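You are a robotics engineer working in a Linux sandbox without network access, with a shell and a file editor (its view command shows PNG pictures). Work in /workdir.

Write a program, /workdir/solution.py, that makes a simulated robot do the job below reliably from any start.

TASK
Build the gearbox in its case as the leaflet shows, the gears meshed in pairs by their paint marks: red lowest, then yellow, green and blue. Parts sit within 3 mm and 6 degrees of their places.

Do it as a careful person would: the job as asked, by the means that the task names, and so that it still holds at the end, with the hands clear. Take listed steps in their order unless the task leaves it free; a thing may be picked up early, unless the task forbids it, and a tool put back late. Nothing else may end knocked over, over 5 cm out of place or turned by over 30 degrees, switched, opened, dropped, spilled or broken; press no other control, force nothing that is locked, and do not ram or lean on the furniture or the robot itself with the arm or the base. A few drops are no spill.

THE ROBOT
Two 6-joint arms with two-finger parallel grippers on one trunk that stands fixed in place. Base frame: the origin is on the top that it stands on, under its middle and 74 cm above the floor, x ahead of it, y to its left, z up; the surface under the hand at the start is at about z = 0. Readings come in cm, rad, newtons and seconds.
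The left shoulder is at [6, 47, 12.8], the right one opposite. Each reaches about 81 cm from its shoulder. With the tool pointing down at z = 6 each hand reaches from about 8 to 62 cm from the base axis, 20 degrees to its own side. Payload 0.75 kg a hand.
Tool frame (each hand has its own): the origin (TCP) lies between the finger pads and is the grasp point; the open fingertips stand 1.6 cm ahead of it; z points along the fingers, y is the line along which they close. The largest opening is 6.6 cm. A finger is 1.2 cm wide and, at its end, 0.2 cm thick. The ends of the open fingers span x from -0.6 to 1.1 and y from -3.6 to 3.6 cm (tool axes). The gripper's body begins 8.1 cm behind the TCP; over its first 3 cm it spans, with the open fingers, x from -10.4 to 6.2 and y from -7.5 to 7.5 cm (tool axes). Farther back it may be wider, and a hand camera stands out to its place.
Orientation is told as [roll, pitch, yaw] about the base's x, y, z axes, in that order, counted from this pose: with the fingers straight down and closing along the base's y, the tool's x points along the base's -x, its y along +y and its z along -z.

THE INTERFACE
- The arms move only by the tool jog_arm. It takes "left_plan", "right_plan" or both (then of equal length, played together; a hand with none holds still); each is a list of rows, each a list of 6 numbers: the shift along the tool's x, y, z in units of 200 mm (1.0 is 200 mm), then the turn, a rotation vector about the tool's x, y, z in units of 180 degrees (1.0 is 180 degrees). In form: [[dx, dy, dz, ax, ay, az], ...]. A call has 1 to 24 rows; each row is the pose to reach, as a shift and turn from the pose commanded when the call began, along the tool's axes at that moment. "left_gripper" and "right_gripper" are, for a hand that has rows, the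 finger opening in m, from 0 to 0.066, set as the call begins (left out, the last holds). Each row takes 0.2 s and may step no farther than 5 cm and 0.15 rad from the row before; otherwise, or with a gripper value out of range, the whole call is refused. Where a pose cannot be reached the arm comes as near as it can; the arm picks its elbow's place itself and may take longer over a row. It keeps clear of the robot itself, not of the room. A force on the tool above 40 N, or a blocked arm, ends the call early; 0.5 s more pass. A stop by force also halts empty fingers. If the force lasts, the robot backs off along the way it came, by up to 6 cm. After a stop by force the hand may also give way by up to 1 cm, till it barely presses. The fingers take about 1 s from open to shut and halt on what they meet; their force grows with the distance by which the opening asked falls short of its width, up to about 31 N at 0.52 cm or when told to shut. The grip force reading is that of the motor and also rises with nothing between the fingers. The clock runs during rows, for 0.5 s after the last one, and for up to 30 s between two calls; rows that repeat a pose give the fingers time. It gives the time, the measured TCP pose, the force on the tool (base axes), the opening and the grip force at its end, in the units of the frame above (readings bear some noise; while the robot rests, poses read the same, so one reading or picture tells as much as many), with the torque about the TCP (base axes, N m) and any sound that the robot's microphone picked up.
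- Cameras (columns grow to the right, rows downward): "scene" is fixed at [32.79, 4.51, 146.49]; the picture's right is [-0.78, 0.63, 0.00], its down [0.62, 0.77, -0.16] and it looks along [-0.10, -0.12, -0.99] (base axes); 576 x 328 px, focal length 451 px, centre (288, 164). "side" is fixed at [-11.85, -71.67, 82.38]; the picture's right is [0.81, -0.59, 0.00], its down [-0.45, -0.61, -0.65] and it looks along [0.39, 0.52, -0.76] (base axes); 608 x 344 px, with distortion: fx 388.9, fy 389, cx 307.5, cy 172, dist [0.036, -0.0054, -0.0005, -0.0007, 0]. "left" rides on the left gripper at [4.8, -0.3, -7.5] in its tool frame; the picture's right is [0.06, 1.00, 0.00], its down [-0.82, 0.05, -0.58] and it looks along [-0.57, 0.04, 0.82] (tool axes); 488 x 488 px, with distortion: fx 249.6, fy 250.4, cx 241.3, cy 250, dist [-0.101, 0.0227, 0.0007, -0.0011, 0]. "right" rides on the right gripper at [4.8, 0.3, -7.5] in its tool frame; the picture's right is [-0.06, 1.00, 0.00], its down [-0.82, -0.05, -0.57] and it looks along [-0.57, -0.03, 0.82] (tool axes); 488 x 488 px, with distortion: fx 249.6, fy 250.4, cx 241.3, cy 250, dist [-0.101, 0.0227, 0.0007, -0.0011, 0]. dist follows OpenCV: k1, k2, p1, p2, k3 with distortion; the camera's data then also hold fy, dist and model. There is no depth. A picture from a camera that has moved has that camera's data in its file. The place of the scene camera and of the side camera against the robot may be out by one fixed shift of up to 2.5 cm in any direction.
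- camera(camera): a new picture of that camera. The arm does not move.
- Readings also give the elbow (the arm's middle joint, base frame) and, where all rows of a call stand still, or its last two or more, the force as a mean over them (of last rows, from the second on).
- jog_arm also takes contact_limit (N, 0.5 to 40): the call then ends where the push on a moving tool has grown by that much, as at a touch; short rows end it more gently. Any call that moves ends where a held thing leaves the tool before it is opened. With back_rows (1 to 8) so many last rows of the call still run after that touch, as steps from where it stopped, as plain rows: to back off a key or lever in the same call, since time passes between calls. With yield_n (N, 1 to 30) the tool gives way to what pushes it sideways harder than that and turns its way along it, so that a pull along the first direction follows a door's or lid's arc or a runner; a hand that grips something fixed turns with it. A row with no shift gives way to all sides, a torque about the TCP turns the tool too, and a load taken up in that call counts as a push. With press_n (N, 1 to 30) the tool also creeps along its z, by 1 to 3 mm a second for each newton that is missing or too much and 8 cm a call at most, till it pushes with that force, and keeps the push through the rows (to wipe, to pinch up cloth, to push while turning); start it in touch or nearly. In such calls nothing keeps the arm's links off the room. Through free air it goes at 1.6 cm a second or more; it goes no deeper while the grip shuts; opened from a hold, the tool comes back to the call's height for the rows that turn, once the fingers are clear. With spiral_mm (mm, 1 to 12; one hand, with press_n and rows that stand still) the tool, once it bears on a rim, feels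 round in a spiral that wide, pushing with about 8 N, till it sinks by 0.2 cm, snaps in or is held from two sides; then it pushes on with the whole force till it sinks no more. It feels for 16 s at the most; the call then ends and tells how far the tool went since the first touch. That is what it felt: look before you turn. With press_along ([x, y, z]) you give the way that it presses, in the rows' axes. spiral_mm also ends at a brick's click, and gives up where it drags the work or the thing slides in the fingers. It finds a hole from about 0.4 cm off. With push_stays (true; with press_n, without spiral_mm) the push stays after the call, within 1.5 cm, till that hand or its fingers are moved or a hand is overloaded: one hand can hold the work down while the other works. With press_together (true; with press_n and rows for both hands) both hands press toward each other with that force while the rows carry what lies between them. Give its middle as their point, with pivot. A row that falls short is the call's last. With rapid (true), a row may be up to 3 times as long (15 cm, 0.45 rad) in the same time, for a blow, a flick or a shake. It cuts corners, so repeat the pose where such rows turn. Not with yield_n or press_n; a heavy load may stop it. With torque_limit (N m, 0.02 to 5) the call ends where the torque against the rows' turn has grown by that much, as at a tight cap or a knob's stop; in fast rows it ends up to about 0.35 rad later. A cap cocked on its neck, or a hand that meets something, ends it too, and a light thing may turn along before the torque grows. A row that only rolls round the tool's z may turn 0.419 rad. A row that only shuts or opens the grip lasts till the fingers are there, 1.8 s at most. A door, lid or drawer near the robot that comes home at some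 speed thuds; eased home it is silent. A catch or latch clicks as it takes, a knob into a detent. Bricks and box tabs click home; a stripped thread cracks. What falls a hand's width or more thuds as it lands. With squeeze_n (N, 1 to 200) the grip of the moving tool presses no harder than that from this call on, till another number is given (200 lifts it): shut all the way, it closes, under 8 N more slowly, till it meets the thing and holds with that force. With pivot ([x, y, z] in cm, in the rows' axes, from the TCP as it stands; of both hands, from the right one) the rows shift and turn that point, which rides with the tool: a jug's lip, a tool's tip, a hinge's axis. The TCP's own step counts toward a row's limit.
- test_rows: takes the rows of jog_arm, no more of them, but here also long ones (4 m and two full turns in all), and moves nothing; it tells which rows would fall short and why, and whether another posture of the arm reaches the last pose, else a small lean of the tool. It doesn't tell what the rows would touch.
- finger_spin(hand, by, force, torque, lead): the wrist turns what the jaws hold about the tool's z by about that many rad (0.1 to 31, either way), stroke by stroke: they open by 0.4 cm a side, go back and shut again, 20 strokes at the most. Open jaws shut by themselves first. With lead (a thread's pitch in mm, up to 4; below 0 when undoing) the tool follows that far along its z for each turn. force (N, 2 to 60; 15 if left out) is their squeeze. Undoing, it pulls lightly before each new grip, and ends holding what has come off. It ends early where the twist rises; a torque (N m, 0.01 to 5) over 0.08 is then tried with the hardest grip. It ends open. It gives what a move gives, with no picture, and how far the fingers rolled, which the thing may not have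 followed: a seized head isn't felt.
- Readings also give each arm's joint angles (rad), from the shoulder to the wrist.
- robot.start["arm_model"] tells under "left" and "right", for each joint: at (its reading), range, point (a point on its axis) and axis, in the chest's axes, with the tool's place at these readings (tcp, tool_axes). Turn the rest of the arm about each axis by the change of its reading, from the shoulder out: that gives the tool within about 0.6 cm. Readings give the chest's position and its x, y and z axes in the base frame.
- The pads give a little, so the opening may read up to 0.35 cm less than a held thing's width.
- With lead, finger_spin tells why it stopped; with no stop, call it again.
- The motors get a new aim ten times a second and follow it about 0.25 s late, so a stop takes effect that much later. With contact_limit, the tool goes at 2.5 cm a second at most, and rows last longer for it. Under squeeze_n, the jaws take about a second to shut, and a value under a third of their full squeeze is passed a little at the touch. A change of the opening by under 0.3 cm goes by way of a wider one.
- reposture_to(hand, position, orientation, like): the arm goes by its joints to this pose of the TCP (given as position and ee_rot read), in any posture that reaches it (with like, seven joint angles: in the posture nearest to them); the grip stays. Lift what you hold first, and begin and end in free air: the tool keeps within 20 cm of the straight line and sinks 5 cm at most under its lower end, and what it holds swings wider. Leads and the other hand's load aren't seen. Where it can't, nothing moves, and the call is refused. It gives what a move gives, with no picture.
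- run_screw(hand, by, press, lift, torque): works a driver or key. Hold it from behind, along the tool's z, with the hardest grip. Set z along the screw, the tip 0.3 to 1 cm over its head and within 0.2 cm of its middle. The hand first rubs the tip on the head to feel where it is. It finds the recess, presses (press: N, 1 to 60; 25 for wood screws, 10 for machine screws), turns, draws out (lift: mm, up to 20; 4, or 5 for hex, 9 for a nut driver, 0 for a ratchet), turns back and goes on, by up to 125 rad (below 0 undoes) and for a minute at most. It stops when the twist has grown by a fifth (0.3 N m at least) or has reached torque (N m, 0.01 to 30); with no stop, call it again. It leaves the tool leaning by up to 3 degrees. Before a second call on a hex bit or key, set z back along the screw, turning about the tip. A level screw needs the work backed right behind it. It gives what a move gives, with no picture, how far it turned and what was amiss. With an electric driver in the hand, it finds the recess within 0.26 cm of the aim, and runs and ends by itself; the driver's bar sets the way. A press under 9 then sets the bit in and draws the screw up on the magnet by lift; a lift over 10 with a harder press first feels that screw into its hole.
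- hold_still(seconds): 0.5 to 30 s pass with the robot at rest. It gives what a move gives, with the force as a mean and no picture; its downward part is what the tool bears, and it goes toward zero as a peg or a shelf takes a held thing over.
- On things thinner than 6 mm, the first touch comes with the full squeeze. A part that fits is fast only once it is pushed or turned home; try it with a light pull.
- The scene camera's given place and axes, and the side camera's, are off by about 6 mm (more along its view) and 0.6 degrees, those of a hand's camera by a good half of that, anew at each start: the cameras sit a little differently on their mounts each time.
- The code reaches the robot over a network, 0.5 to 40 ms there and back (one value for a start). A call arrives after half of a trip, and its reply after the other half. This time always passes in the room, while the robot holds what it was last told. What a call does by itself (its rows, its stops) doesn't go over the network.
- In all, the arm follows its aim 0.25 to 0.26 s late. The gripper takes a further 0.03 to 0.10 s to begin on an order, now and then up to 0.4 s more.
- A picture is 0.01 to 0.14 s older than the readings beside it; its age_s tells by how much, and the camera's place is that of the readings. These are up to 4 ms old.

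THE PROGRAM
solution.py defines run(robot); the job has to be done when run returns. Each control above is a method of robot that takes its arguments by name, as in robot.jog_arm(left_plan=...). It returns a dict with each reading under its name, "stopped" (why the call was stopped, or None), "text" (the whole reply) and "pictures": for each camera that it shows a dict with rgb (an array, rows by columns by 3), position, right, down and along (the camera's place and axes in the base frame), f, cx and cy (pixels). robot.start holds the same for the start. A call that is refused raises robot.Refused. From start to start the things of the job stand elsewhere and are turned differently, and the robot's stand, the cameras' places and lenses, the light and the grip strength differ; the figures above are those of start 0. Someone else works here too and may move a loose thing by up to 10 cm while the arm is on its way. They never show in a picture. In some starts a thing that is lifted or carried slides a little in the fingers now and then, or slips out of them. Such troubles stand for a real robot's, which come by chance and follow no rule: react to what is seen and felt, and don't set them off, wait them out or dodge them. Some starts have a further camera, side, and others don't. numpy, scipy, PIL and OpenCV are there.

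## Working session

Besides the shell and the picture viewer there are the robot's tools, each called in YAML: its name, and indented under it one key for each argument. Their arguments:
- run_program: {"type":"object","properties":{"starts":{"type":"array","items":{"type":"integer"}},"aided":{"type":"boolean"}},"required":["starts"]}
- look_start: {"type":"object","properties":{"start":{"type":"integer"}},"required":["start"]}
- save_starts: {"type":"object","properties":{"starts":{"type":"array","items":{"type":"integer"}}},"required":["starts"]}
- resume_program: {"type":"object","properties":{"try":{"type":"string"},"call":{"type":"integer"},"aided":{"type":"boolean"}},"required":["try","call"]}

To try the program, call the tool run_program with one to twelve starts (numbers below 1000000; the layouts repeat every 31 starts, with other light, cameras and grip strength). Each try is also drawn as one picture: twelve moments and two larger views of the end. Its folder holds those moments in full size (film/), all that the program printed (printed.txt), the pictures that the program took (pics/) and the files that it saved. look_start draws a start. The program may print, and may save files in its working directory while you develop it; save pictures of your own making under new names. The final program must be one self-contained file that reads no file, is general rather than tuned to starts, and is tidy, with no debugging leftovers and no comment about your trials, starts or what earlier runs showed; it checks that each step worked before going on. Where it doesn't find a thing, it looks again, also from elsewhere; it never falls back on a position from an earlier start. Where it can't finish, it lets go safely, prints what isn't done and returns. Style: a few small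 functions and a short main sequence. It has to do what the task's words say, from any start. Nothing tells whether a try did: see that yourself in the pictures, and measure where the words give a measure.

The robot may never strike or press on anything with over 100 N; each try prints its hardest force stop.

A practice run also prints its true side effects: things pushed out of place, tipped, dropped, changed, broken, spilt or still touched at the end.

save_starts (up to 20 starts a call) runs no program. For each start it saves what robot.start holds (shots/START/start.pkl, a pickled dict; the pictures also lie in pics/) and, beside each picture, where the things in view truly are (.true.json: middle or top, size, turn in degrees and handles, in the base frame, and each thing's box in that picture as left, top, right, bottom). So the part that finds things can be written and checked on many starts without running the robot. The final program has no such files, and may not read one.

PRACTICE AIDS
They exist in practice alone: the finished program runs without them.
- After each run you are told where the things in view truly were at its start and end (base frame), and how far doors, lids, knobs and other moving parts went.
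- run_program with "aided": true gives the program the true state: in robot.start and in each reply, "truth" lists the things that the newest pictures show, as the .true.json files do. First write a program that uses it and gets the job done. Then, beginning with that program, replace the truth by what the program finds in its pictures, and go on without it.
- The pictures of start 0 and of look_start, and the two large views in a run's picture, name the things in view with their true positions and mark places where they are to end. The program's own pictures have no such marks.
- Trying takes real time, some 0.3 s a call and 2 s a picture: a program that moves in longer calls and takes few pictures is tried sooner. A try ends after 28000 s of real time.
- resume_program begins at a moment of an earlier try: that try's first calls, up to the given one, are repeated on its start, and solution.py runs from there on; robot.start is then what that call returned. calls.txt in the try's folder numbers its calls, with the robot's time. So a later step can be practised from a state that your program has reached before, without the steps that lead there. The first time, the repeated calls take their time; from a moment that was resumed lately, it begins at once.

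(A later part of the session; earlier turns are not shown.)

```bash
cd /workdir/dev; cat src/10_geometry.py src/20_arm.py src/30_view.py
```

```text
"""Builds the gearbox in its case with two arms and their hand cameras.

Lengths are in cm and angles in rad; poses are 4 x 4 matrices in the base frame.
"""
import itertools
from dataclasses import dataclass

import cv2
import numpy as np
from scipy.optimize import least_squares, linear_sum_assignment
from scipy.spatial.transform import Rotation


class Trouble(Exception):
    """A step did not work."""


# ---------------------------------------------------------------- geometry

X, Y, Z = np.eye(3)
inv, norm = np.linalg.inv, np.linalg.norm
chance = np.random.default_rng(0)


def turn(axis, angle):
    """Turn about x, y or z (0, 1, 2); an array of angles gives an array of poses."""
    i, j = (axis + 1) % 3, (axis + 2) % 3
    pose = np.tile(np.eye(4), np.shape(angle) + (1, 1))
    pose[..., i, i] = pose[..., j, j] = np.cos(angle)
    pose[..., j, i], pose[..., i, j] = np.sin(angle), -np.sin(angle)
    return pose


def shift(by):
    pose = np.tile(np.eye(4), np.shape(by)[:-1] + (1, 1))
    pose[..., :3, 3] = by
    return pose


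def flat(x, y, yaw=0.0, z=0.0):
    return shift([x, y, z]) @ turn(2, yaw)


def twist(vector):
    """The pose of a shift and a rotation vector."""
    pose = shift(vector[..., :3])
    pose[..., :3, :3] = Rotation.from_rotvec(vector[..., 3:]).as_matrix()
    return pose


def between(a, b):
    """The shift and rotation vector that lead from pose a to pose b, in a's axes."""
    step = inv(a) @ b
    return np.concatenate([step[..., :3, 3], Rotation.from_matrix(step[..., :3, :3]).as_rotvec()], -1)


def apply(pose, points):
    moved = np.atleast_2d(points) @ np.swapaxes(pose[..., :3, :3], -1, -2) + pose[..., None, :3, 3]
    return moved[..., 0, :] if np.ndim(points) == 1 else moved


def heading(vector):
    return np.arctan2(vector[1], vector[0])


def wrap(angle, period=2 * np.pi):
    return (angle + period / 2) % period - period / 2


def spokes(count):
    angles = np.arange(count) * 2 * np.pi / count
    return np.c_[np.cos(angles), np.sin(angles), np.zeros(count)]


def square(centre, half, cell):
    steps = np.arange(-half, half, cell)
    return centre + steps[:, None, None] * X + steps[None, :, None] * Y


def circle(centre, radius, count, facing=1):
    """An outline: rows of a point and the normal there, facing outward (1) or inward (-1)."""
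    return np.c_[centre + radius * spokes(count), facing * spokes(count)]


def placed(pose, outline):
    return np.c_[apply(pose, outline[:, :3]), outline[:, 3:] @ pose[:3, :3].T]


def robust_fit(misfit, guess, scale):
    return least_squares(misfit, guess, loss="cauchy", f_scale=scale, x_scale="jac", max_nfev=12).x


# ---------------------------------------------------------------- arms

UPPER_ARM, FOREARM, HAND, ELBOW_CRANK = 30.585, 30.0, 19.97, 0.19596
JOINT_LOW = np.array([-3.0, -1.6, 0.55, -2.9, 0.25, -2.9])
JOINT_HIGH = np.array([3.0, 1.15, 2.95, 2.9, 2.12, 2.9])
JOINT_PLAY = np.array([0.0025, 0.009, 0.005, 0.003, 0.002, 0.003])
JOINT_STEP = np.array([0.0005, 0.001, 0.001, 0.0007, 0.0007, 0.002])
ROW_UNITS = np.repeat([20.0, np.pi], 3)


class Arm:
    """One arm. Joints and poses are the true ones: the readings plus calibrated offsets."""

    def __init__(self, robot, side):
        self.robot, self.side = robot, side
        model, chest = robot.start["arm_model"][side], np.array(robot.start["chest position"])
        self.shoulder = chest + model["point"][1]
        self.signs = np.where([1, 0, 0, 1, 0, 1], np.sign(model["axis"][0][2]), 1)
        tool = shift(chest + model["tcp"])
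        tool[:3, :3] = np.transpose(model["tool_axes"])
        self.mount = twist(between(tool, camera_pose(robot.start["pictures"][side])))
        self.offsets, self.mount_error, self.sag = np.zeros((3, 6))
        self.white = np.ones(3, np.float32)
        self.part = self.held = None
        self.read(robot.start)
        self.aim = self.motors

    def forward(self, q):
        q = np.moveaxis(q, -1, 0)
        return (shift(self.shoulder) @ turn(2, q[0]) @ turn(1, q[1] + ELBOW_CRANK) @ shift(UPPER_ARM * Z)
                @ turn(1, q[2] - ELBOW_CRANK) @ shift(FOREARM * Z)
                @ turn(2, q[3]) @ turn(1, q[4]) @ turn(2, q[5]) @ shift(HAND * Z))

    def inverse(self, pose):
        x, y, z = np.moveaxis(pose[..., :3, 3] - HAND * pose[..., :3, 2] - self.shoulder, -1, 0)
        cosine = (x * x + y * y + z * z - UPPER_ARM ** 2 - FOREARM ** 2) / (2 * UPPER_ARM * FOREARM)
        bend, waist = np.arccos(np.clip(cosine, -1, 1)), np.arctan2(y, x)
        upper = np.arctan2(np.hypot(x, y), z) - np.arctan2(FOREARM * np.sin(bend), UPPER_ARM + FOREARM * np.cos(bend))
        wrist = turn(1, -upper - bend) @ turn(2, -waist) @ pose
        return np.stack([waist, upper - ELBOW_CRANK, bend + ELBOW_CRANK, np.arctan2(wrist[..., 1, 2], wrist[..., 0, 2]),
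                         np.arccos(np.clip(wrist[..., 2, 2], -1, 1)), np.arctan2(wrist[..., 2, 1], -wrist[..., 2, 0])], -1)

    def slack(self, pose):
        """How far the tightest joint is from its end at these poses; negative out of reach."""
        q = self.inverse(pose)
        return np.minimum(q - JOINT_LOW, JOINT_HIGH - q).min(-1)

    def rates(self, q, point):
        """How a point that rides with the tool moves with each joint."""
        moved = self.forward(np.vstack([q, q + 1e-5 * np.eye(6)])) @ np.r_[point, 1]
        return (moved[1:] - moved[0])[:, :3].T / 1e-5

    def read(self, reply):
        """Takes in a reply; the tool's position is told more finely than the joints and refines them."""
        q = np.delete(reply[self.side + "_joint angles"], 2) * self.signs
        rest = reply[self.side + "_position"] - self.forward(q)[:3, 3]
        self.motors = q + np.linalg.pinv(self.rates(q, np.zeros(3))) @ rest
        self.width = reply[self.side + "_width"]

    @property
    def joints(self):
        return self.motors + self.offsets

    @property
    def pose(self):
        return self.forward(self.joints)

    def send(self, aims, **options):
        """Plays joint aims as rows."""
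        for first in range(0, len(aims), 24):
            batch = np.array(aims[first:first + 24])
            rows = between(self.forward(self.aim), self.forward(batch)) / ROW_UNITS
            try:
                reply = self.robot.jog_arm(**{self.side + "_plan": rows.tolist()}, **options)
            except self.robot.Refused as refusal:
                raise Trouble(f"a move was refused ({refusal})") from refusal
            self.read(reply)
            stopped = reply["stopped"] or ("out of reach" if "out of reach" in reply["text"] else None)
            self.aim = self.motors if stopped else batch[-1]
            if stopped:
                raise Trouble(f"the {self.side} arm was stopped ({stopped})")

    def follow(self, path):
        """Follows a joint path through free air, aiming ahead of each joint by its sag and its friction."""
        here, aim, way, aims = self.joints, self.aim, np.zeros(6), []
        for q in path:
            moves = np.abs(q - here) > JOINT_STEP
            way, here = np.where(moves, np.sign(q - here), way), np.where(moves, q, here)
            aim = np.where(moves, q - self.offsets + self.sag + way * JOINT_PLAY, aim)
            aims.append(aim)
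        self.send(aims)
        self.sag = np.where(way != 0, np.clip(aim - self.motors - way * JOINT_PLAY, -0.04, 0.04), self.sag)

    def line(self, goal, step=1.5):
        start = self.pose
        way = between(start, goal)
        count = int(max(norm(way[:3]) / step, norm(way[3:]) / 0.06)) + 1
        self.follow([self.inverse(start @ twist(way * (k + 1) / count)) for k in range(count)])

    def approach(self, goal, point, within):
        """Comes down onto the goal, each joint the same way every time, till a point of the tool is in place."""
        self.line(shift(0.9 * Z) @ goal)
        q, above = self.inverse(goal), self.inverse(shift(0.9 * Z) @ goal)
        back = above - np.where(q > above - 1e-4, 0.007, -0.007)
        for _ in range(4):
            self.follow([back, back, (back + q) / 2, q])
            if norm((apply(self.pose, point) - apply(goal, point)) / within) < 1:
                return

    def grip(self, width):
        self.send([self.aim], **{self.side + "_gripper": float(np.clip(width / 100, 0, 0.066))})

    def look(self):
        return View(self.robot.camera(camera=self.side)["pictures"][self.side], self)


# ---------------------------------------------------------------- pictures

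FINGER_HULL = np.array([[0.95, -0.15, 1.8], [-0.45, -0.15, 1.8], [0.95, 0.5, 1.8], [3.1, 0.2, -3.2],
                        [3.1, 3.2, -3.2], [-3.1, 0.2, -3.2], [-3.1, 0.2, -7.0], [-3.1, 3.2, -7.0]])


def camera_pose(picture):
    pose = shift(picture["position"])
    pose[:3, :3] = Rotation.from_matrix(np.c_[picture["right"], picture["down"], picture["along"]]).as_matrix()
    return pose


class View:
    """A picture and its camera. What the fingers hide, or the frame cuts off, reads as NaN."""

    def __init__(self, picture, arm=None):
        self.arm, self.pose = arm, camera_pose(picture)
        self.focal = np.float32([picture["f"], picture.get("fy", picture["f"])])
        self.centre = np.float32([picture["cx"], picture["cy"]])
        self.lens = np.float32(picture.get("dist", np.zeros(5)))
        self.rgb = picture["rgb"].astype(np.float32)
        if arm:
            self.motors = arm.inverse(self.pose @ inv(arm.mount))
            self.locate()
            for side in (1, -1):
                corners = self.project(apply(self.tool, (FINGER_HULL + arm.width / 2 * Y) * [1, side, 1]))
                cv2.fillConvexPoly(self.rgb, cv2.convexHull(corners.astype(np.int32)), (np.nan,) * 3)

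    def locate(self):
        """Works out where the camera stood from the arm's present calibration."""
        self.tool = self.arm.forward(self.motors + self.arm.offsets)
        self.pose = self.tool @ self.arm.mount @ twist(self.arm.mount_error)

    def project(self, points):
        x, y, depth = np.moveaxis((points - self.pose[:3, 3]) @ self.pose[:3, :3], -1, 0).astype(np.float32, "C")
        depth = np.maximum(depth, 0.5 * np.sqrt(x * x + y * y) + 1e-6)
        x, y = x / depth, y / depth
        k1, k2, p1, p2, k3 = self.lens
        r = x * x + y * y
        gain = 1 + r * (k1 + r * (k2 + r * k3)) + 2 * (p1 * y + p2 * x)
        return np.stack([x * gain + p2 * r, y * gain + p1 * r], -1) * self.focal + self.centre

    def colours(self, pixels):
        return cv2.remap(self.rgb, pixels.astype(np.float32), None, cv2.INTER_LINEAR, borderValue=(np.nan,) * 3)

    def shows(self, points):
        """The share of these points that is in sight."""
        return np.isfinite(self.colours(self.project(points[None]))).mean()

    def from_above(self, centre, half, cell):
        """The level plane through centre as a square picture, and the place of each of its cells."""
        places = square(centre, half, cell)
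        return self.colours(self.project(places)), places

    def edges(self, outline, reach, tint):
        """For each point of an outline, where the tint rises most steeply along its normal.

        Returns the pixels, the normals in the picture and the steepness (0 where nothing is seen).
        """
        points, normals = outline[:, :3], outline[:, 3:]
        at = self.project(points)
        across = (self.project(points + 0.01 * np.cross(normals, Z)) - at)[:, ::-1] * [1, -1]
        across /= norm(across, axis=1, keepdims=True) + 1e-12
        across *= np.sign(np.sum(across * (self.project(points + 0.01 * normals) - at), 1, keepdims=True))
        steps = np.arange(-reach - 1.25, reach + 1.3, 0.25)
        profile = self.colours(at[:, None] + steps[:, None] * across[:, None]) @ tint
        rise = profile[:, 8:] - profile[:, :-8]
        rise[np.isnan(rise).any(1)] = 0
        best = rise[:, 1:-1].argmax(1) + 1
        before, peak, after = (rise[np.arange(len(at)), best + k] for k in (-1, 0, 1))
        offset = steps[best + 4] + np.clip((before - after) / np.minimum(before + after - 2 * peak, -1e-6), -1, 1) / 8
        return at + offset[:, None] * across, across, np.where(peak >= np.maximum(before, after), peak, 0)


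class Match:
    """The edges of a picture that lie near a thing's outline."""

    def __init__(self, view, pose, outline, reach, tint, least):
        pixels, across, steepness = view.edges(placed(pose, outline), reach, tint)
        found = steepness > least
        self.view, self.points, self.pixels, self.across = view, outline[found, :3], pixels[found], across[found]

    def misfit(self, pose):
        return np.sum((self.view.project(apply(pose, self.points)) - self.pixels) * self.across, 1)


def blur(image, sigma):
    return cv2.GaussianBlur(image, (2 * int(2 * sigma) + 1,) * 2, sigma)


def around(image, radius, count):
    """The image as read at points on a circle round each cell."""
    return np.array([np.roll(image, tuple(np.rint(-radius * spoke[:2]).astype(int)), (0, 1)) for spoke in spokes(count)])


def peaks(score, least, apart, most):
    """The cells of the highest local maxima, best first."""
    score = np.nan_to_num(score, nan=-1e9).astype(np.float32)
    rows, columns = np.nonzero((score > least) & (score == cv2.dilate(score, np.ones((2 * apart + 1,) * 2))))
    order = np.argsort(-score[rows, columns])[:most]
    return rows[order], columns[order]


def polygon(corners, z, spacing):
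    """The outline of a level polygon whose corners run anticlockwise."""
    corners = np.c_[corners, np.full(len(corners), z)]
    rows = []
    for a, b in zip(corners, np.roll(corners, -1, 0)):
        count = int(norm(b - a) / spacing) + 1
        rows += [np.r_[a + (b - a) * (k + 0.5) / count, np.cross(b - a, Z) / norm(b - a)] for k in range(count)]
    return np.array(rows)


def search_outline(view, outline, centre, half, cell, yaws):
    """The level pose at which the picture's edges best run along an outline, and how well (up to 1)."""
    image, places = view.from_above(np.r_[centre[:2], outline[0, 2]], half, cell)
    along_x, along_y = np.gradient(blur(np.log(image + 15), 0.8), axis=(0, 1))
    field = np.nan_to_num(((along_x + 1j * along_y) ** 2).mean(2))
    field /= np.abs(field) + 0.025 ** 2
    size = int(norm(outline[:, :2], axis=1).max() / cell) + 1
    best = (-1, None)
    for yaw in yaws:
        turned = placed(turn(2, yaw), outline)
        kernel = np.zeros((2 * size + 1,) * 2, complex)
        np.add.at(kernel, tuple(np.rint(turned[:, :2].T / cell).astype(int) + size), (turned[:, 3:5] @ [1, 1j]) ** 2)
        score = sum(cv2.filter2D(part(field).copy(), -1, part(kernel) / len(outline), borderType=cv2.BORDER_CONSTANT)
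                    for part in (np.real, np.imag))
        if score.max() > best[0]:
            best = score.max(), flat(*places.reshape(-1, 3)[score.argmax(), :2], yaw)
    return best
```

```bash
cd /workdir/dev; cat src/40_case.py src/45_faces.py
```

```text
# ---------------------------------------------------------------- the case, and calibration on it

GREY = np.full(3, 1 / 3, np.float32)
RIM_TOP, BOSS_TOP, POCKET_FLOOR = 5.8, 4.67, 4.1
INPUT_AXIS, OUTPUT_AXIS, DRUM_AXIS = (0.0, 2.2), (0.0, -2.2), (5.6, 0.8)
RIM = np.array([[-7.149, -6.592], [-7.8, -3.25], [-8.002, 0.273], [-7.75, 3.7], [-6.770, 7.050], [-4.7, 9.4],
                [-1.052, 10.281], [2.55, 9.8], [5.212, 7.870], [8.6, 5.95], [10.244, 3.452], [10.5, 0.2],
                [9.489, -3.294], [7.0, -5.8], [4.579, -8.179], [1.65, -9.8], [-1.819, -10.245], [-5.3, -9.15]])
BOLT_HOLES = RIM[::2]
CLAMPS = list(itertools.product((-4.5, 4.5), (-11.3, -9.8, 9.8, 11.3), [1.6]))
RIM_OUTLINE = np.vstack([circle([x, y, RIM_TOP], radius, 16, facing) for x, y in BOLT_HOLES
                         for radius, facing in ((0.297, 1), (0.728, -1))])
BOSS_OUTLINE = np.vstack([circle([*axis, BOSS_TOP], radius, 32, facing) for axis, radii in (
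    (INPUT_AXIS, (1.776, 2.464)), (OUTPUT_AXIS, (2.024, 2.712)), (DRUM_AXIS, (0.602, 1.602)))
    for radius, facing in zip(radii, (1, -1))])
CASE_OUTLINE = np.vstack([RIM_OUTLINE, BOSS_OUTLINE])
CALIBRATION_SPREAD = np.array([0.02, 0.01, 0.015, 0.08, 0.03, 0.08, 0.3, 0.3, 0.3, 0.008, 0.008, 0.008])


def dark_holes(view, centre, half):
    """The places of small dark holes at the height of the case's rim."""
    image, places = view.from_above(np.r_[centre[:2], RIM_TOP], half, 0.08)
    grey = blur(image @ GREY, 1.2)
    collar = around(grey, 0.5 / 0.08, 8).min(0)
    return places[peaks((collar - grey) / (collar + 10), 0.1, 10, 50)]


def match_bolt_holes(holes, near=None):
    """Lays the pattern of bolt holes over seen holes; returns the case's pose and the matched pairs."""
    seen, model = holes[:, 0] + 1j * holes[:, 1], BOLT_HOLES @ [1, 1j]
    a, b, i, j = np.ix_(*map(range, (len(seen), len(seen), 9, 9)))
    spin = (seen[a] - seen[b]) / (model[i] - model[j] + 1e-9)
    origin = seen[a] - spin * model[i]
    likely = (np.abs(np.abs(spin) - 1) < 0.09) & (i < j)
    if near is not None:
        likely &= (np.abs(origin - near[:2, 3] @ [1, 1j]) < 5) & (np.abs(spin - near[:2, 0] @ [1, 1j]) < 0.35)
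    if not likely.any():
        return None, [], []
    spin, origin = spin[likely], origin[likely]
    gaps = np.abs((origin[:, None] + spin[:, None] * model)[..., None] - seen)
    best = np.clip(1 - gaps.min(2) ** 2 / 0.5, 0, 1).sum(1).argmax()
    pairs = np.flatnonzero(gaps[best].min(1) < 0.7)
    pose = flat(origin[best].real, origin[best].imag, np.angle(spin[best]))
    return pose, np.c_[BOLT_HOLES[pairs], np.full(len(pairs), RIM_TOP)], holes[gaps[best].argmin(1)[pairs]]


@dataclass
class Sighting:
    """Points of a thing and the pixels at which a picture shows them."""
    view: View
    points: np.ndarray
    pixels: np.ndarray

    def misfit(self, pose):
        return (self.view.project(apply(pose, self.points)) - self.pixels).ravel()


def adjust(arms, things, scale):
    """Fits the arms' joint offsets and camera mounts to (pose, matches) of level things; returns their poses."""
    views = {match.view for _, matches in things for match in matches}
    count = 12 * len(arms)

    def adopt(values):
        for arm, own in zip(arms, values[:count].reshape(-1, 2, 6)):
            arm.offsets, arm.mount_error = own
        for view in views:
            view.locate()
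        return [pose @ flat(*move) for (pose, _), move in zip(things, values[count:].reshape(-1, 3))]

    def misfit(values):
        errors = [match.misfit(pose) for pose, (_, matches) in zip(adopt(values), things) for match in matches]
        return np.concatenate(errors + [0.4 * values[:count] / np.tile(CALIBRATION_SPREAD, len(arms)), 0.01 * values[count:]])

    guess = np.concatenate([np.r_[arm.offsets, arm.mount_error] for arm in arms] + [np.zeros(3 * len(things))])
    return adopt(robust_fit(misfit, guess, scale))



def white_of(views, case):
    """The colour that the case's grey floor has in these views."""
    floor = apply(case, 5.5 * spokes(60) + 2.5 * Z)[None]
    return np.nanmedian([view.colours(view.project(floor)) for view in views], (0, 1, 2))


# ---------------------------------------------------------------- recognising things

HUES = {"red": 0.1, "yellow": 0.68, "green": 2.35, "blue": -2.6}


@dataclass(eq=False)
class Face:
    """How a thing looks: points on it, how strongly each shows a tint (-1 to 1), and which way each faces."""
    tint: str
    points: np.ndarray
    values: np.ndarray
    weight: float = 1.0
    faint: float = 0.03
    normals: np.ndarray = None

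    def strength(self, view, places):
        """The tint as seen at these places: a hue, lightness, or sameness with the face's own colour."""
        rgb = view.colours(view.project(places)) / view.arm.white
        if self.tint == "light":
            return np.log(rgb @ GREY + 0.15) / 2
        if self.tint == "plain":
            rgb = np.log(rgb + 0.15)
            rgb -= rgb[:, self.values > 0.9].mean(1, keepdims=True)
            return 0.2 / (1 + 40 * np.sum((2 * rgb - rgb.mean(-1, keepdims=True)) ** 2, -1))
        phases = np.float32(np.arange(3) * 2 * np.pi / 3 - HUES[self.tint])
        return np.maximum(rgb @ np.cos(phases) - 1.5 * np.abs(rgb @ np.sin(phases)), 0)

    def likeness(self, view, poses):
        """For each pose, the correlation between this face and the picture."""
        seen = self.strength(view, apply(poses, self.points))
        if self.normals is not None:
            eyes = apply(inv(poses), view.pose[:3, 3])
            seen[eyes @ self.normals.T < 0.3 * norm(eyes, axis=1, keepdims=True)] = np.nan
        seen -= np.nansum(seen, 1, keepdims=True) / (np.isfinite(seen).sum(1, keepdims=True) + 1e-6)
        seen, values = np.nan_to_num(seen), self.values - self.values.mean()
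        return seen @ values / norm(values) / np.sqrt(np.sum(seen ** 2 + self.faint ** 2, 1))

    def candidates(self, view, centre, half):
        """The places round centre where the picture resembles this level face."""
        cell, lift = 0.16, self.points[0, 2] * Z
        places = square(centre, half, cell)
        seen, values = np.nan_to_num(self.strength(view, places + lift)), self.values - self.values.mean()
        bins = (np.arange(-32, 34) - 0.5) * cell
        even, signed = (np.histogram2d(*self.points[:, :2].T, bins, weights=w)[0] / len(values) for w in (None, values))
        spread = np.sqrt(cv2.filter2D(seen ** 2, -1, even) - cv2.filter2D(seen, -1, even) ** 2 + self.faint ** 2)
        return places[peaks(cv2.filter2D(seen, -1, signed) / values.std() / spread, 0.4, 8, 8)]


def scatter(inner, outer, z, count=200):
    """Points strewn evenly between two radii, with their radii and bearings."""
    radii, angles = np.linspace(max(inner, 0), outer, count), np.arange(count) * np.pi * (3 - 5 ** 0.5)
    return np.c_[radii * np.cos(angles), radii * np.sin(angles), np.broadcast_to(z, count)], radii, angles


def ring(tint, inner, outer, z, margin=0.3, centre=(0, 0), sign=1):
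    points, radii, _ = scatter(inner - margin, outer + margin, z)
    depth = np.minimum(radii - inner, outer - radii)
    return Face(tint, points + [*centre, 0], sign * np.clip(4 * depth / margin, -1, 1))


def slab(tint, length, width, pose, margin, weight=1.0):
    points = scatter(0, np.hypot(length, width) / 2 + margin, 0, 800)[0]
    depth = np.min([length / 2, width / 2] - np.abs(points[:, :2]), 1)
    near = np.abs(depth) < margin
    return Face(tint, apply(pose, points[near]), np.clip(4 * depth[near] / margin, -1, 1), weight)


def teeth(radius, count, z):
    points, _, angles = scatter(radius - 0.4, radius - 0.15, z)
    return Face("light", points, np.cos(count * angles), 0.5)


def shade(own, beside, sign):
    """Bright steel (1) or dark steel (-1), judged against what lies beside it."""
    return Face("light", np.vstack([own, beside]), sign * np.repeat([1, -1], [len(own), len(beside)]), 0.3, 0.3)


def ridge():
    """The ridge of a washer's rest, where the washer doesn't hide it."""
    points, radii, _ = scatter(0.3, 2.2, 0, 900)
    points = points[(np.abs(points[:, 0]) < 0.85) & (np.abs(radii - 1.2) > 0.45)]
    return Face("light", points, np.clip(10 * (0.57 - np.abs(points[:, 0])), -1, 1), 0.5)


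def drum_skin():
    """The drum's two dark wavy grooves, its dark upper end and its light lower end."""
    side, _, angles = scatter(1.9, 1.9, np.linspace(2.4, 7.2, 500), 500)
    grooves = [z + 0.42 * np.clip(2 * wave(2 * angles), -1, 1) for z, wave in ((3.46, np.sin), (6.12, np.cos))]
    values = np.clip(6 * (np.abs(side[:, 2] - grooves).min(0) - 0.27), -1, 1)
    ends = np.repeat([-1, 1], 30)
    return Face("light", np.vstack([side, *(scatter(0.9, 1.4, z, 30)[0] for z in (1.0, 8.6))]), np.r_[values, -ends],
                normals=np.vstack([side * [1, 1, 0] / 1.9, ends[:, None] * Z]))


def best_pose(views, faces, frame, spread, inner=np.eye(4), tries=100):
    """Narrows down on the shift and turn of a frame at which the faces of a thing in it fit best.

    Returns the likeness and the thing's pose.
    """
    def score(moves):
        poses = frame @ twist(moves) @ inner
        return sum(face.weight * face.likeness(view, poses) for face in faces for view in views)

    moves = chance.uniform(-1, 1, (3 * tries, 6)) * spread
    for share in (0.2, 0.1, 0.05, 0.025, 0.012):
        best = moves[np.argsort(-score(moves))[:5]]
        moves = np.vstack([best, np.repeat(best, tries // 5, 0) + chance.normal(0, share, (tries, 6)) * spread])
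    scores = score(moves) / len(views) / sum(face.weight for face in faces)
    return scores.max(), frame @ twist(moves[scores.argmax()]) @ inner
```

```bash
cd /workdir/dev; cat src/50_parts.py src/60_plan.py
```

```text
# ---------------------------------------------------------------- the parts

@dataclass
class Holder:
    """What a part is laid out on; its faces are in the part's frame."""
    lift: float
    radius: float
    top: float
    faces: list


@dataclass(eq=False)
class Part:
    """A part. Its frame has the origin in the middle of its foot, and z up."""
    name: str
    axis: tuple         # where it belongs in the case
    radius: float       # where the fingers take it
    height: float
    pinch: float        # how far above its foot they take it
    entry: float        # the height of its foot where it meets its pocket or shaft
    seat: float         # the height of its foot when it is home
    faces: list         # what locates it
    traits: list = ()   # what tells it from its like
    period: float = 0   # the turn after which it looks the same; 0 if it is round
    holder: Holder = None
    solids: list = None  # the upright cylinders it is made of: x, y, top and radius
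    grips: list = None   # where it may be taken: x, y and the hand's yaw

    def __post_init__(self):
        self.solids = np.array(self.solids or [(0, 0, self.height, self.radius)])
        self.grips = np.array(self.grips or [(0, 0, yaw) for yaw in YAWS])

    def points(self):
        return np.vstack([[x, y, z] + radius * np.vstack([spokes(8), spokes(4) / 3]) for x, y, top, radius in self.solids
                          for z in np.arange(0, top, 2.5)])


YAWS = np.radians(np.arange(-180, 180, 10))
BLOCK = Holder(0.4, 4.3, 3.0, [slab("yellow", 7, 6, shift(2.6 * Z), 0.9)])
BLOCK_BLOB = ring("yellow", -9, 3.7, 2.6, margin=1.2)
REST = Holder(1.4, 3.0, 0.3, [slab("blue", 4.6, 4.6, shift(-1.1 * Z), 0.6, 0.5), ridge()])
LEAFLET_SLOPE = np.pi / 3
LEAFLET = slab("light", 30, 42, shift(0.5 * Z) @ turn(1, -LEAFLET_SLOPE) @ shift(15 * X), 2.5)
PLATE_BORES = np.array([DRUM_AXIS, INPUT_AXIS, OUTPUT_AXIS]) - DRUM_AXIS
PLATE_MIDDLE = np.array([-4.1, -0.5])


def bearing(name, axis, radius, seal):
    return Part(name + " ball bearing", axis, radius, 1.1, 0.95, BOSS_TOP, POCKET_FLOOR, [ring("red", *seal, 1.1)])


def shaft(name, axis, radius, length, steel):
    body = shade(scatter(0, 0.3, np.linspace(7, length - 1, 30), 30)[0], scatter(2, 2.5, 2.6, 30)[0], steel)
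    return Part(name + " shaft", axis, radius, length, length - 2.5, 5.2, 1.8,
                [ring("plain", -1, radius - 0.04, length)], [body], np.pi, BLOCK)


def gear(colour, level, on, count, paint, steel):
    radius = (count + 1.5) / 10
    body = shade(scatter(1.4, radius - 0.3, 1.4, 30)[0], scatter(radius + 0.7, radius + 1, 0, 30)[0], steel)
    return Part(f"{colour} marked {on.name.split()[0]} gear", on.axis, radius, 1.4, 0.8, on.seat + on.height, 5.2 + 1.7 * level,
                [ring(colour, paint, 1.25, 1.62)], [teeth(radius, count, 1.4), body], 2 * np.pi / count)


def washer(name, on, inner, outer):
    return Part(name + " shaft washer", on.axis, outer, 0.2, 0.22, on.seat + on.height, 12.0,
                [ring("yellow", inner, outer, 0.15)], [], np.pi, REST, grips=[(0, 0, yaw) for yaw in YAWS if abs(np.cos(yaw)) < 0.4])


BEARINGS = [bearing("small", INPUT_AXIS, 1.75, (1.07, 1.41)), bearing("large", OUTPUT_AXIS, 2.0, (1.175, 1.67))]
SHAFTS = [shaft("input", INPUT_AXIS, 0.75, 13.2, 1), shaft("output", OUTPUT_AXIS, 0.85, 12.0, -1)]
GEAR_PAIRS = [[gear(colour, level, SHAFTS[0], 16 + 3 * level, 0.78, 1), gear(colour, level, SHAFTS[1], 28 - 3 * level, 0.96, -1)]
              for level, colour in enumerate(HUES)]
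WASHERS = [washer("small", SHAFTS[0], 0.75, 1.365), washer("large", SHAFTS[1], 0.85, 1.46)]
DRUM = Part("selector drum", DRUM_AXIS, 1.9, 10.2, 7.6, BOSS_TOP, 3.7, [ring("light", 0.6, 1.55, 8.6, 0.35, sign=-1)],
            solids=[(0, 0, 8.5, 1.9), (0, 0, 10.2, 0.6)])
PLATE = Part("bearing plate", DRUM_AXIS, 1.53, 0.9, 0.65, 15.0, 12.2,
             [ring("yellow", outer - 0.36, outer, 0.8, centre=bore) for bore, outer in zip(PLATE_BORES, (0.92, 1.07, 1.17))],
             period=2 * np.pi, solids=[(x, y, 0.9, 1.7) for x, y in PLATE_BORES],
             grips=[(*bore, heading(bore - PLATE_MIDDLE) + flip + off)
                    for bore in PLATE_BORES for flip in (0, np.pi) for off in (-0.15, 0, 0.15)])
SPARE_BLOCK = Part("empty block", None, 0, 0, 0, 0, 0, [ring("light", -1, 0.55, 2.6, 0.7, sign=-1)], [], np.pi, BLOCK)
STEPS = [BEARINGS, SHAFTS, *GEAR_PAIRS, WASHERS, [DRUM], [PLATE]]
PARTS = [part for number, step in enumerate(STEPS) for part in (step[::-1] if number % 2 else step)]


def groups(places, apart):
    """For each place, the number of the first place that lies near it."""
    places = np.reshape(places, (-1, 3))
    return np.array([np.argmax(norm((places - place)[:, :2], axis=1) < apart) for place in places], int)


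def appraise(view, part, place, reach):
    """How well the part, as it is laid out, fits near this place; and its pose."""
    faces = [*part.faces, *part.traits, *(part.holder.faces if part.holder else [])]
    return best_pose([view], faces, shift(place), [reach, reach, 0, 0, 0, part.period / 2], tries=40 + 20 * int(part.period))


def finds_of(views, part):
    """The likeness and pose of the part at each place where the views may show it."""
    face, reach = (BLOCK_BLOB, 1.2) if part.holder is BLOCK else (part.faces[0], 0.4)
    lift = part.holder.lift if part.holder else 0
    places = np.vstack([face.candidates(view, np.r_[view.tool[:2, 3], lift], 24) for view in views])
    group = groups(places, 2)
    for place in (np.median(places[group == k], 0) for k in set(group)):
        witnesses = [view for view in views if view.shows(place + part.faces[0].points) > 0.9]
        witnesses.sort(key=lambda view: norm((view.pose[:3, 3] - place) * [1.5, 1.5, 1]))
        fits = [appraise(view, part, place, reach) for view in witnesses[:4]]
        if fits:
            yield np.mean(sorted(score for score, _ in fits)[-3:]), max(fits, key=lambda fit: fit[0])[1]


def find_parts(views, parts):
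    """Gives each part the place that suits it best, no place twice."""
    finds = [(row, *find) for row, part in enumerate(parts) for find in finds_of(views, part) if find[0] > 0.3]
    finds.sort(key=lambda find: find[1])
    scores, poses = np.zeros((len(parts), len(finds))), {}
    for (row, score, pose), spot in zip(finds, groups([pose[:3, 3] for *_, pose in finds], 3)):
        scores[row, spot], poses[row, spot] = score - 0.3, pose
    return {parts[pair[0]]: poses[pair] for pair in zip(*linear_sum_assignment(-scores)) if pair in poses}


def find_leaflet(views, case):
    frame = case @ shift(20 * X)
    witnesses = sorted(views, key=lambda view: -view.shows(apply(frame, LEAFLET.points)))[:16]
    return best_pose(witnesses, [LEAFLET], frame, [9, 20, 0, 0, 0, 0.35], tries=250)

# ---------------------------------------------------------------- planning

LEANS = np.arange(-9, 10) * 0.1
PINCH = np.array([0.25, 0, 1.1])


def hand(yaw, lean):
    """The tool pointing down, turned by yaw and leaning toward its own camera's side."""
    return turn(2, yaw) @ turn(1, np.pi + lean)


def post(arm, inward, radius, height, lean=0.0):
    """A pose round the arm's own shoulder, inward being the bearing toward the other arm."""
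    bearing = -inward * np.sign(arm.shoulder[1])
    return flat(*arm.shoulder[:2], bearing) @ shift([radius, 0, height]) @ hand(0.0, lean)


def hand_points(width):
    """Points over the outside of the hand at this opening, in the tool's frame."""
    points = []
    for back in (0, 0.6, 1.4, 2.4, 3.6, 4.5, 5.3, 6.1, 7.0):
        half, thick = min(0.5 + 0.5 * back, 3.0), min(0.2 + 0.56 * back, 3.0)
        points += [(max(0.25 - 0.05 * back, 0) + x * half, side * (width / 2 + y * thick), 1.6 - back)
                   for x in (-1, 0, 1) for y in (0.1, 1) for side in (1, -1)]
    for x0, x1, half, z in ((-3.4, 2.6, 7.7, -8.1), (3.9, 6.3, 1.3, -6.9), (-10.6, -6, 2.3, -9.4)):
        points += itertools.product(np.linspace(x0, x1, int(x1 - x0) + 1), np.linspace(-half, half, int(2 * half) + 1), [z])
    return np.vstack([points] + [4 * spokes(16) - back * Z for back in (13, 16, 19, 22)])


def column(place, radius, top, hollow=-np.inf):
    """An obstacle (a function that tells how far points are from it): an upright cylinder or tube."""
    def gap(x, y, z):
        away = np.sqrt((x - float(place[0])) ** 2 + (y - float(place[1])) ** 2)
        return np.maximum(np.maximum(hollow - away, away - float(radius)), z - float(top))
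    return gap


def wall(case):
    """The case's wall as an obstacle."""
    corners = apply(case, np.c_[RIM, RIM[:, 0]]) - case[:3, 3]
    bearings, radii = heading(corners.T), norm(RIM, axis=1)

    def gap(x, y, z):
        x, y = x - float(case[0, 3]), y - float(case[1, 3])
        beside = np.sqrt(x * x + y * y) - np.interp(np.arctan2(y, x), bearings, radii, period=2 * np.pi)
        return np.maximum(np.abs(beside) - 0.45, z - RIM_TOP)
    return gap


def tent(pose):
    """The leaflet, folded like a tent, as an obstacle."""
    def gap(x, y, z):
        ahead, aside = (a * x + b * y + c for a, b, _, c in inv(pose)[:2].tolist())
        slope = (np.abs(ahead - 15) - 15.6) * float(np.sin(LEAFLET_SLOPE)) + z * float(np.cos(LEAFLET_SLOPE))
        return np.maximum(np.maximum(slope, z - 27), np.abs(aside) - 21.4)
    return gap


def gaps(poses, points, obstacles):
    """For each pose, how far the nearest of the tool's points is from the table and from each obstacle."""
    x, y, z = np.moveaxis(apply(poses, points), -1, 0).astype(np.float32, "C")
    return np.stack([z.min(-1)] + [gap(x, y, z).min(-1) for gap in obstacles], -1)


def pose_costs(arm, poses, points, obstacles, least=0.0, rise=0.0):
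    """How cramped each pose is; infinite where the hand cannot reach it and rise from it, or collides."""
    slack = np.minimum(arm.slack(poses), arm.slack(shift(rise * Z) @ poses))
    cost = np.full(slack.shape, np.inf)
    room = gaps(poses[slack > 0], points, obstacles) - least
    cost[slack > 0] = np.where(room.min(-1) > 0, 2 * np.exp(-2 * np.abs(room[:, 1:])).sum(-1), np.inf)
    return cost + np.exp(-8 * np.abs(slack))


def cheapest(cost):
    return np.unravel_index(np.argmin(cost), cost.shape)


def joint_path(arm, stations, step):
    """Rows along straight joint moves through the stations."""
    path = []
    for a, b in zip(stations, stations[1:]):
        poses = arm.forward(np.linspace(a, b, 11))
        moves = between(poses[:-1], poses[1:])
        count = int(10 * max(norm(moves[:, :3], axis=1).max() / step, norm(moves[:, 3:], axis=1).max() / 0.11)) + 1
        path += list(np.linspace(a, b, count + 1)[1:]) + [b]


def raised(arm, pose, by):
    """A pose that much higher, drawn in toward the shoulder as far as the reach demands."""
    inward = (arm.shoulder - pose[:3, 3]) * [1, 1, 0]
    poses = shift(by * Z + np.linspace(0, 0.4, 21)[:, None] * inward) @ pose
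    return poses[np.argmax(np.minimum(arm.slack(poses), -0.04))]


def travel(arm, goal, obstacles):
    """Goes to the goal by the lowest way that keeps clear of the obstacles."""
    points = np.vstack([hand_points(arm.width)] + ([apply(arm.held, arm.part.points())] if arm.part else []))
    ends = np.array([arm.pose, goal])
    needed = np.minimum(gaps(ends, points, obstacles).min(0) - 0.15, 1.5)
    best = (-np.inf, None)
    rises = sorted(itertools.product((0, 3, 6, 10, 15, 21), repeat=2), key=sum)
    for detour, rise in itertools.product((0, 0.3, 0.5, 0.7), rises):
        ways = [raised(arm, flat(*chance.normal(0, detour * by, 2)) @ end, by) for end, by in zip(ends, rise) if by]
        stations = [arm.pose, *ways, goal]
        path = joint_path(arm, arm.inverse(np.array(stations)), 2.5 if arm.part else 3.3)
        spare = np.min(gaps(arm.forward(np.vstack([path, (path[1:] + path[:-1]) / 2])), points, obstacles) - needed)
        if spare > best[0] and all(arm.slack(way) > -0.05 for way in ways):
            best = spare, path
        if best[0] >= 0:
            break
    if best[0] < -0.7:
        raise Trouble("there is no clear way for the arm")
    arm.follow(best[1])


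def viewpoint(arm, target, distance, obstacles, yaw=None, spread=0.0):
    """A clear pose from which the hand's camera looks down on the target, about that far off and at that yaw."""
    yaw = heading(target - arm.shoulder) if yaw is None else yaw
    yaws, leans, rays, extras = np.meshgrid(yaw + np.arange(-5, 6) * 0.3, np.arange(-3, 4) * 0.2,
                                            (0.15, 0.3, 0.5), (0, 3, 7, 12, 20), indexing="ij")
    sight = np.stack([-np.sin(rays), 0 * rays, np.cos(rays)], -1)
    poses = shift(target) @ hand(yaws, leans) @ shift(-arm.mount[:3, 3] - (distance + extras)[..., None] * sight)
    cost = 2 * (rays - leans) ** 2 + 0.7 * np.abs(yaws - yaw) + 0.08 * extras + spread * rays + 0.7 * np.abs(leans)
    cost[arm.slack(poses) < 0.02] = np.inf
    for batch in np.array_split(np.argsort(cost, axis=None), 20):
        options = poses.reshape(-1, 4, 4)[batch]
        total = cost.flat[batch] + pose_costs(arm, options, hand_points(6.6), obstacles, least=1.5)
        if np.isfinite(total.min()):
            return options[total.argmin()]
    raise Trouble("there is no place to look from")
```

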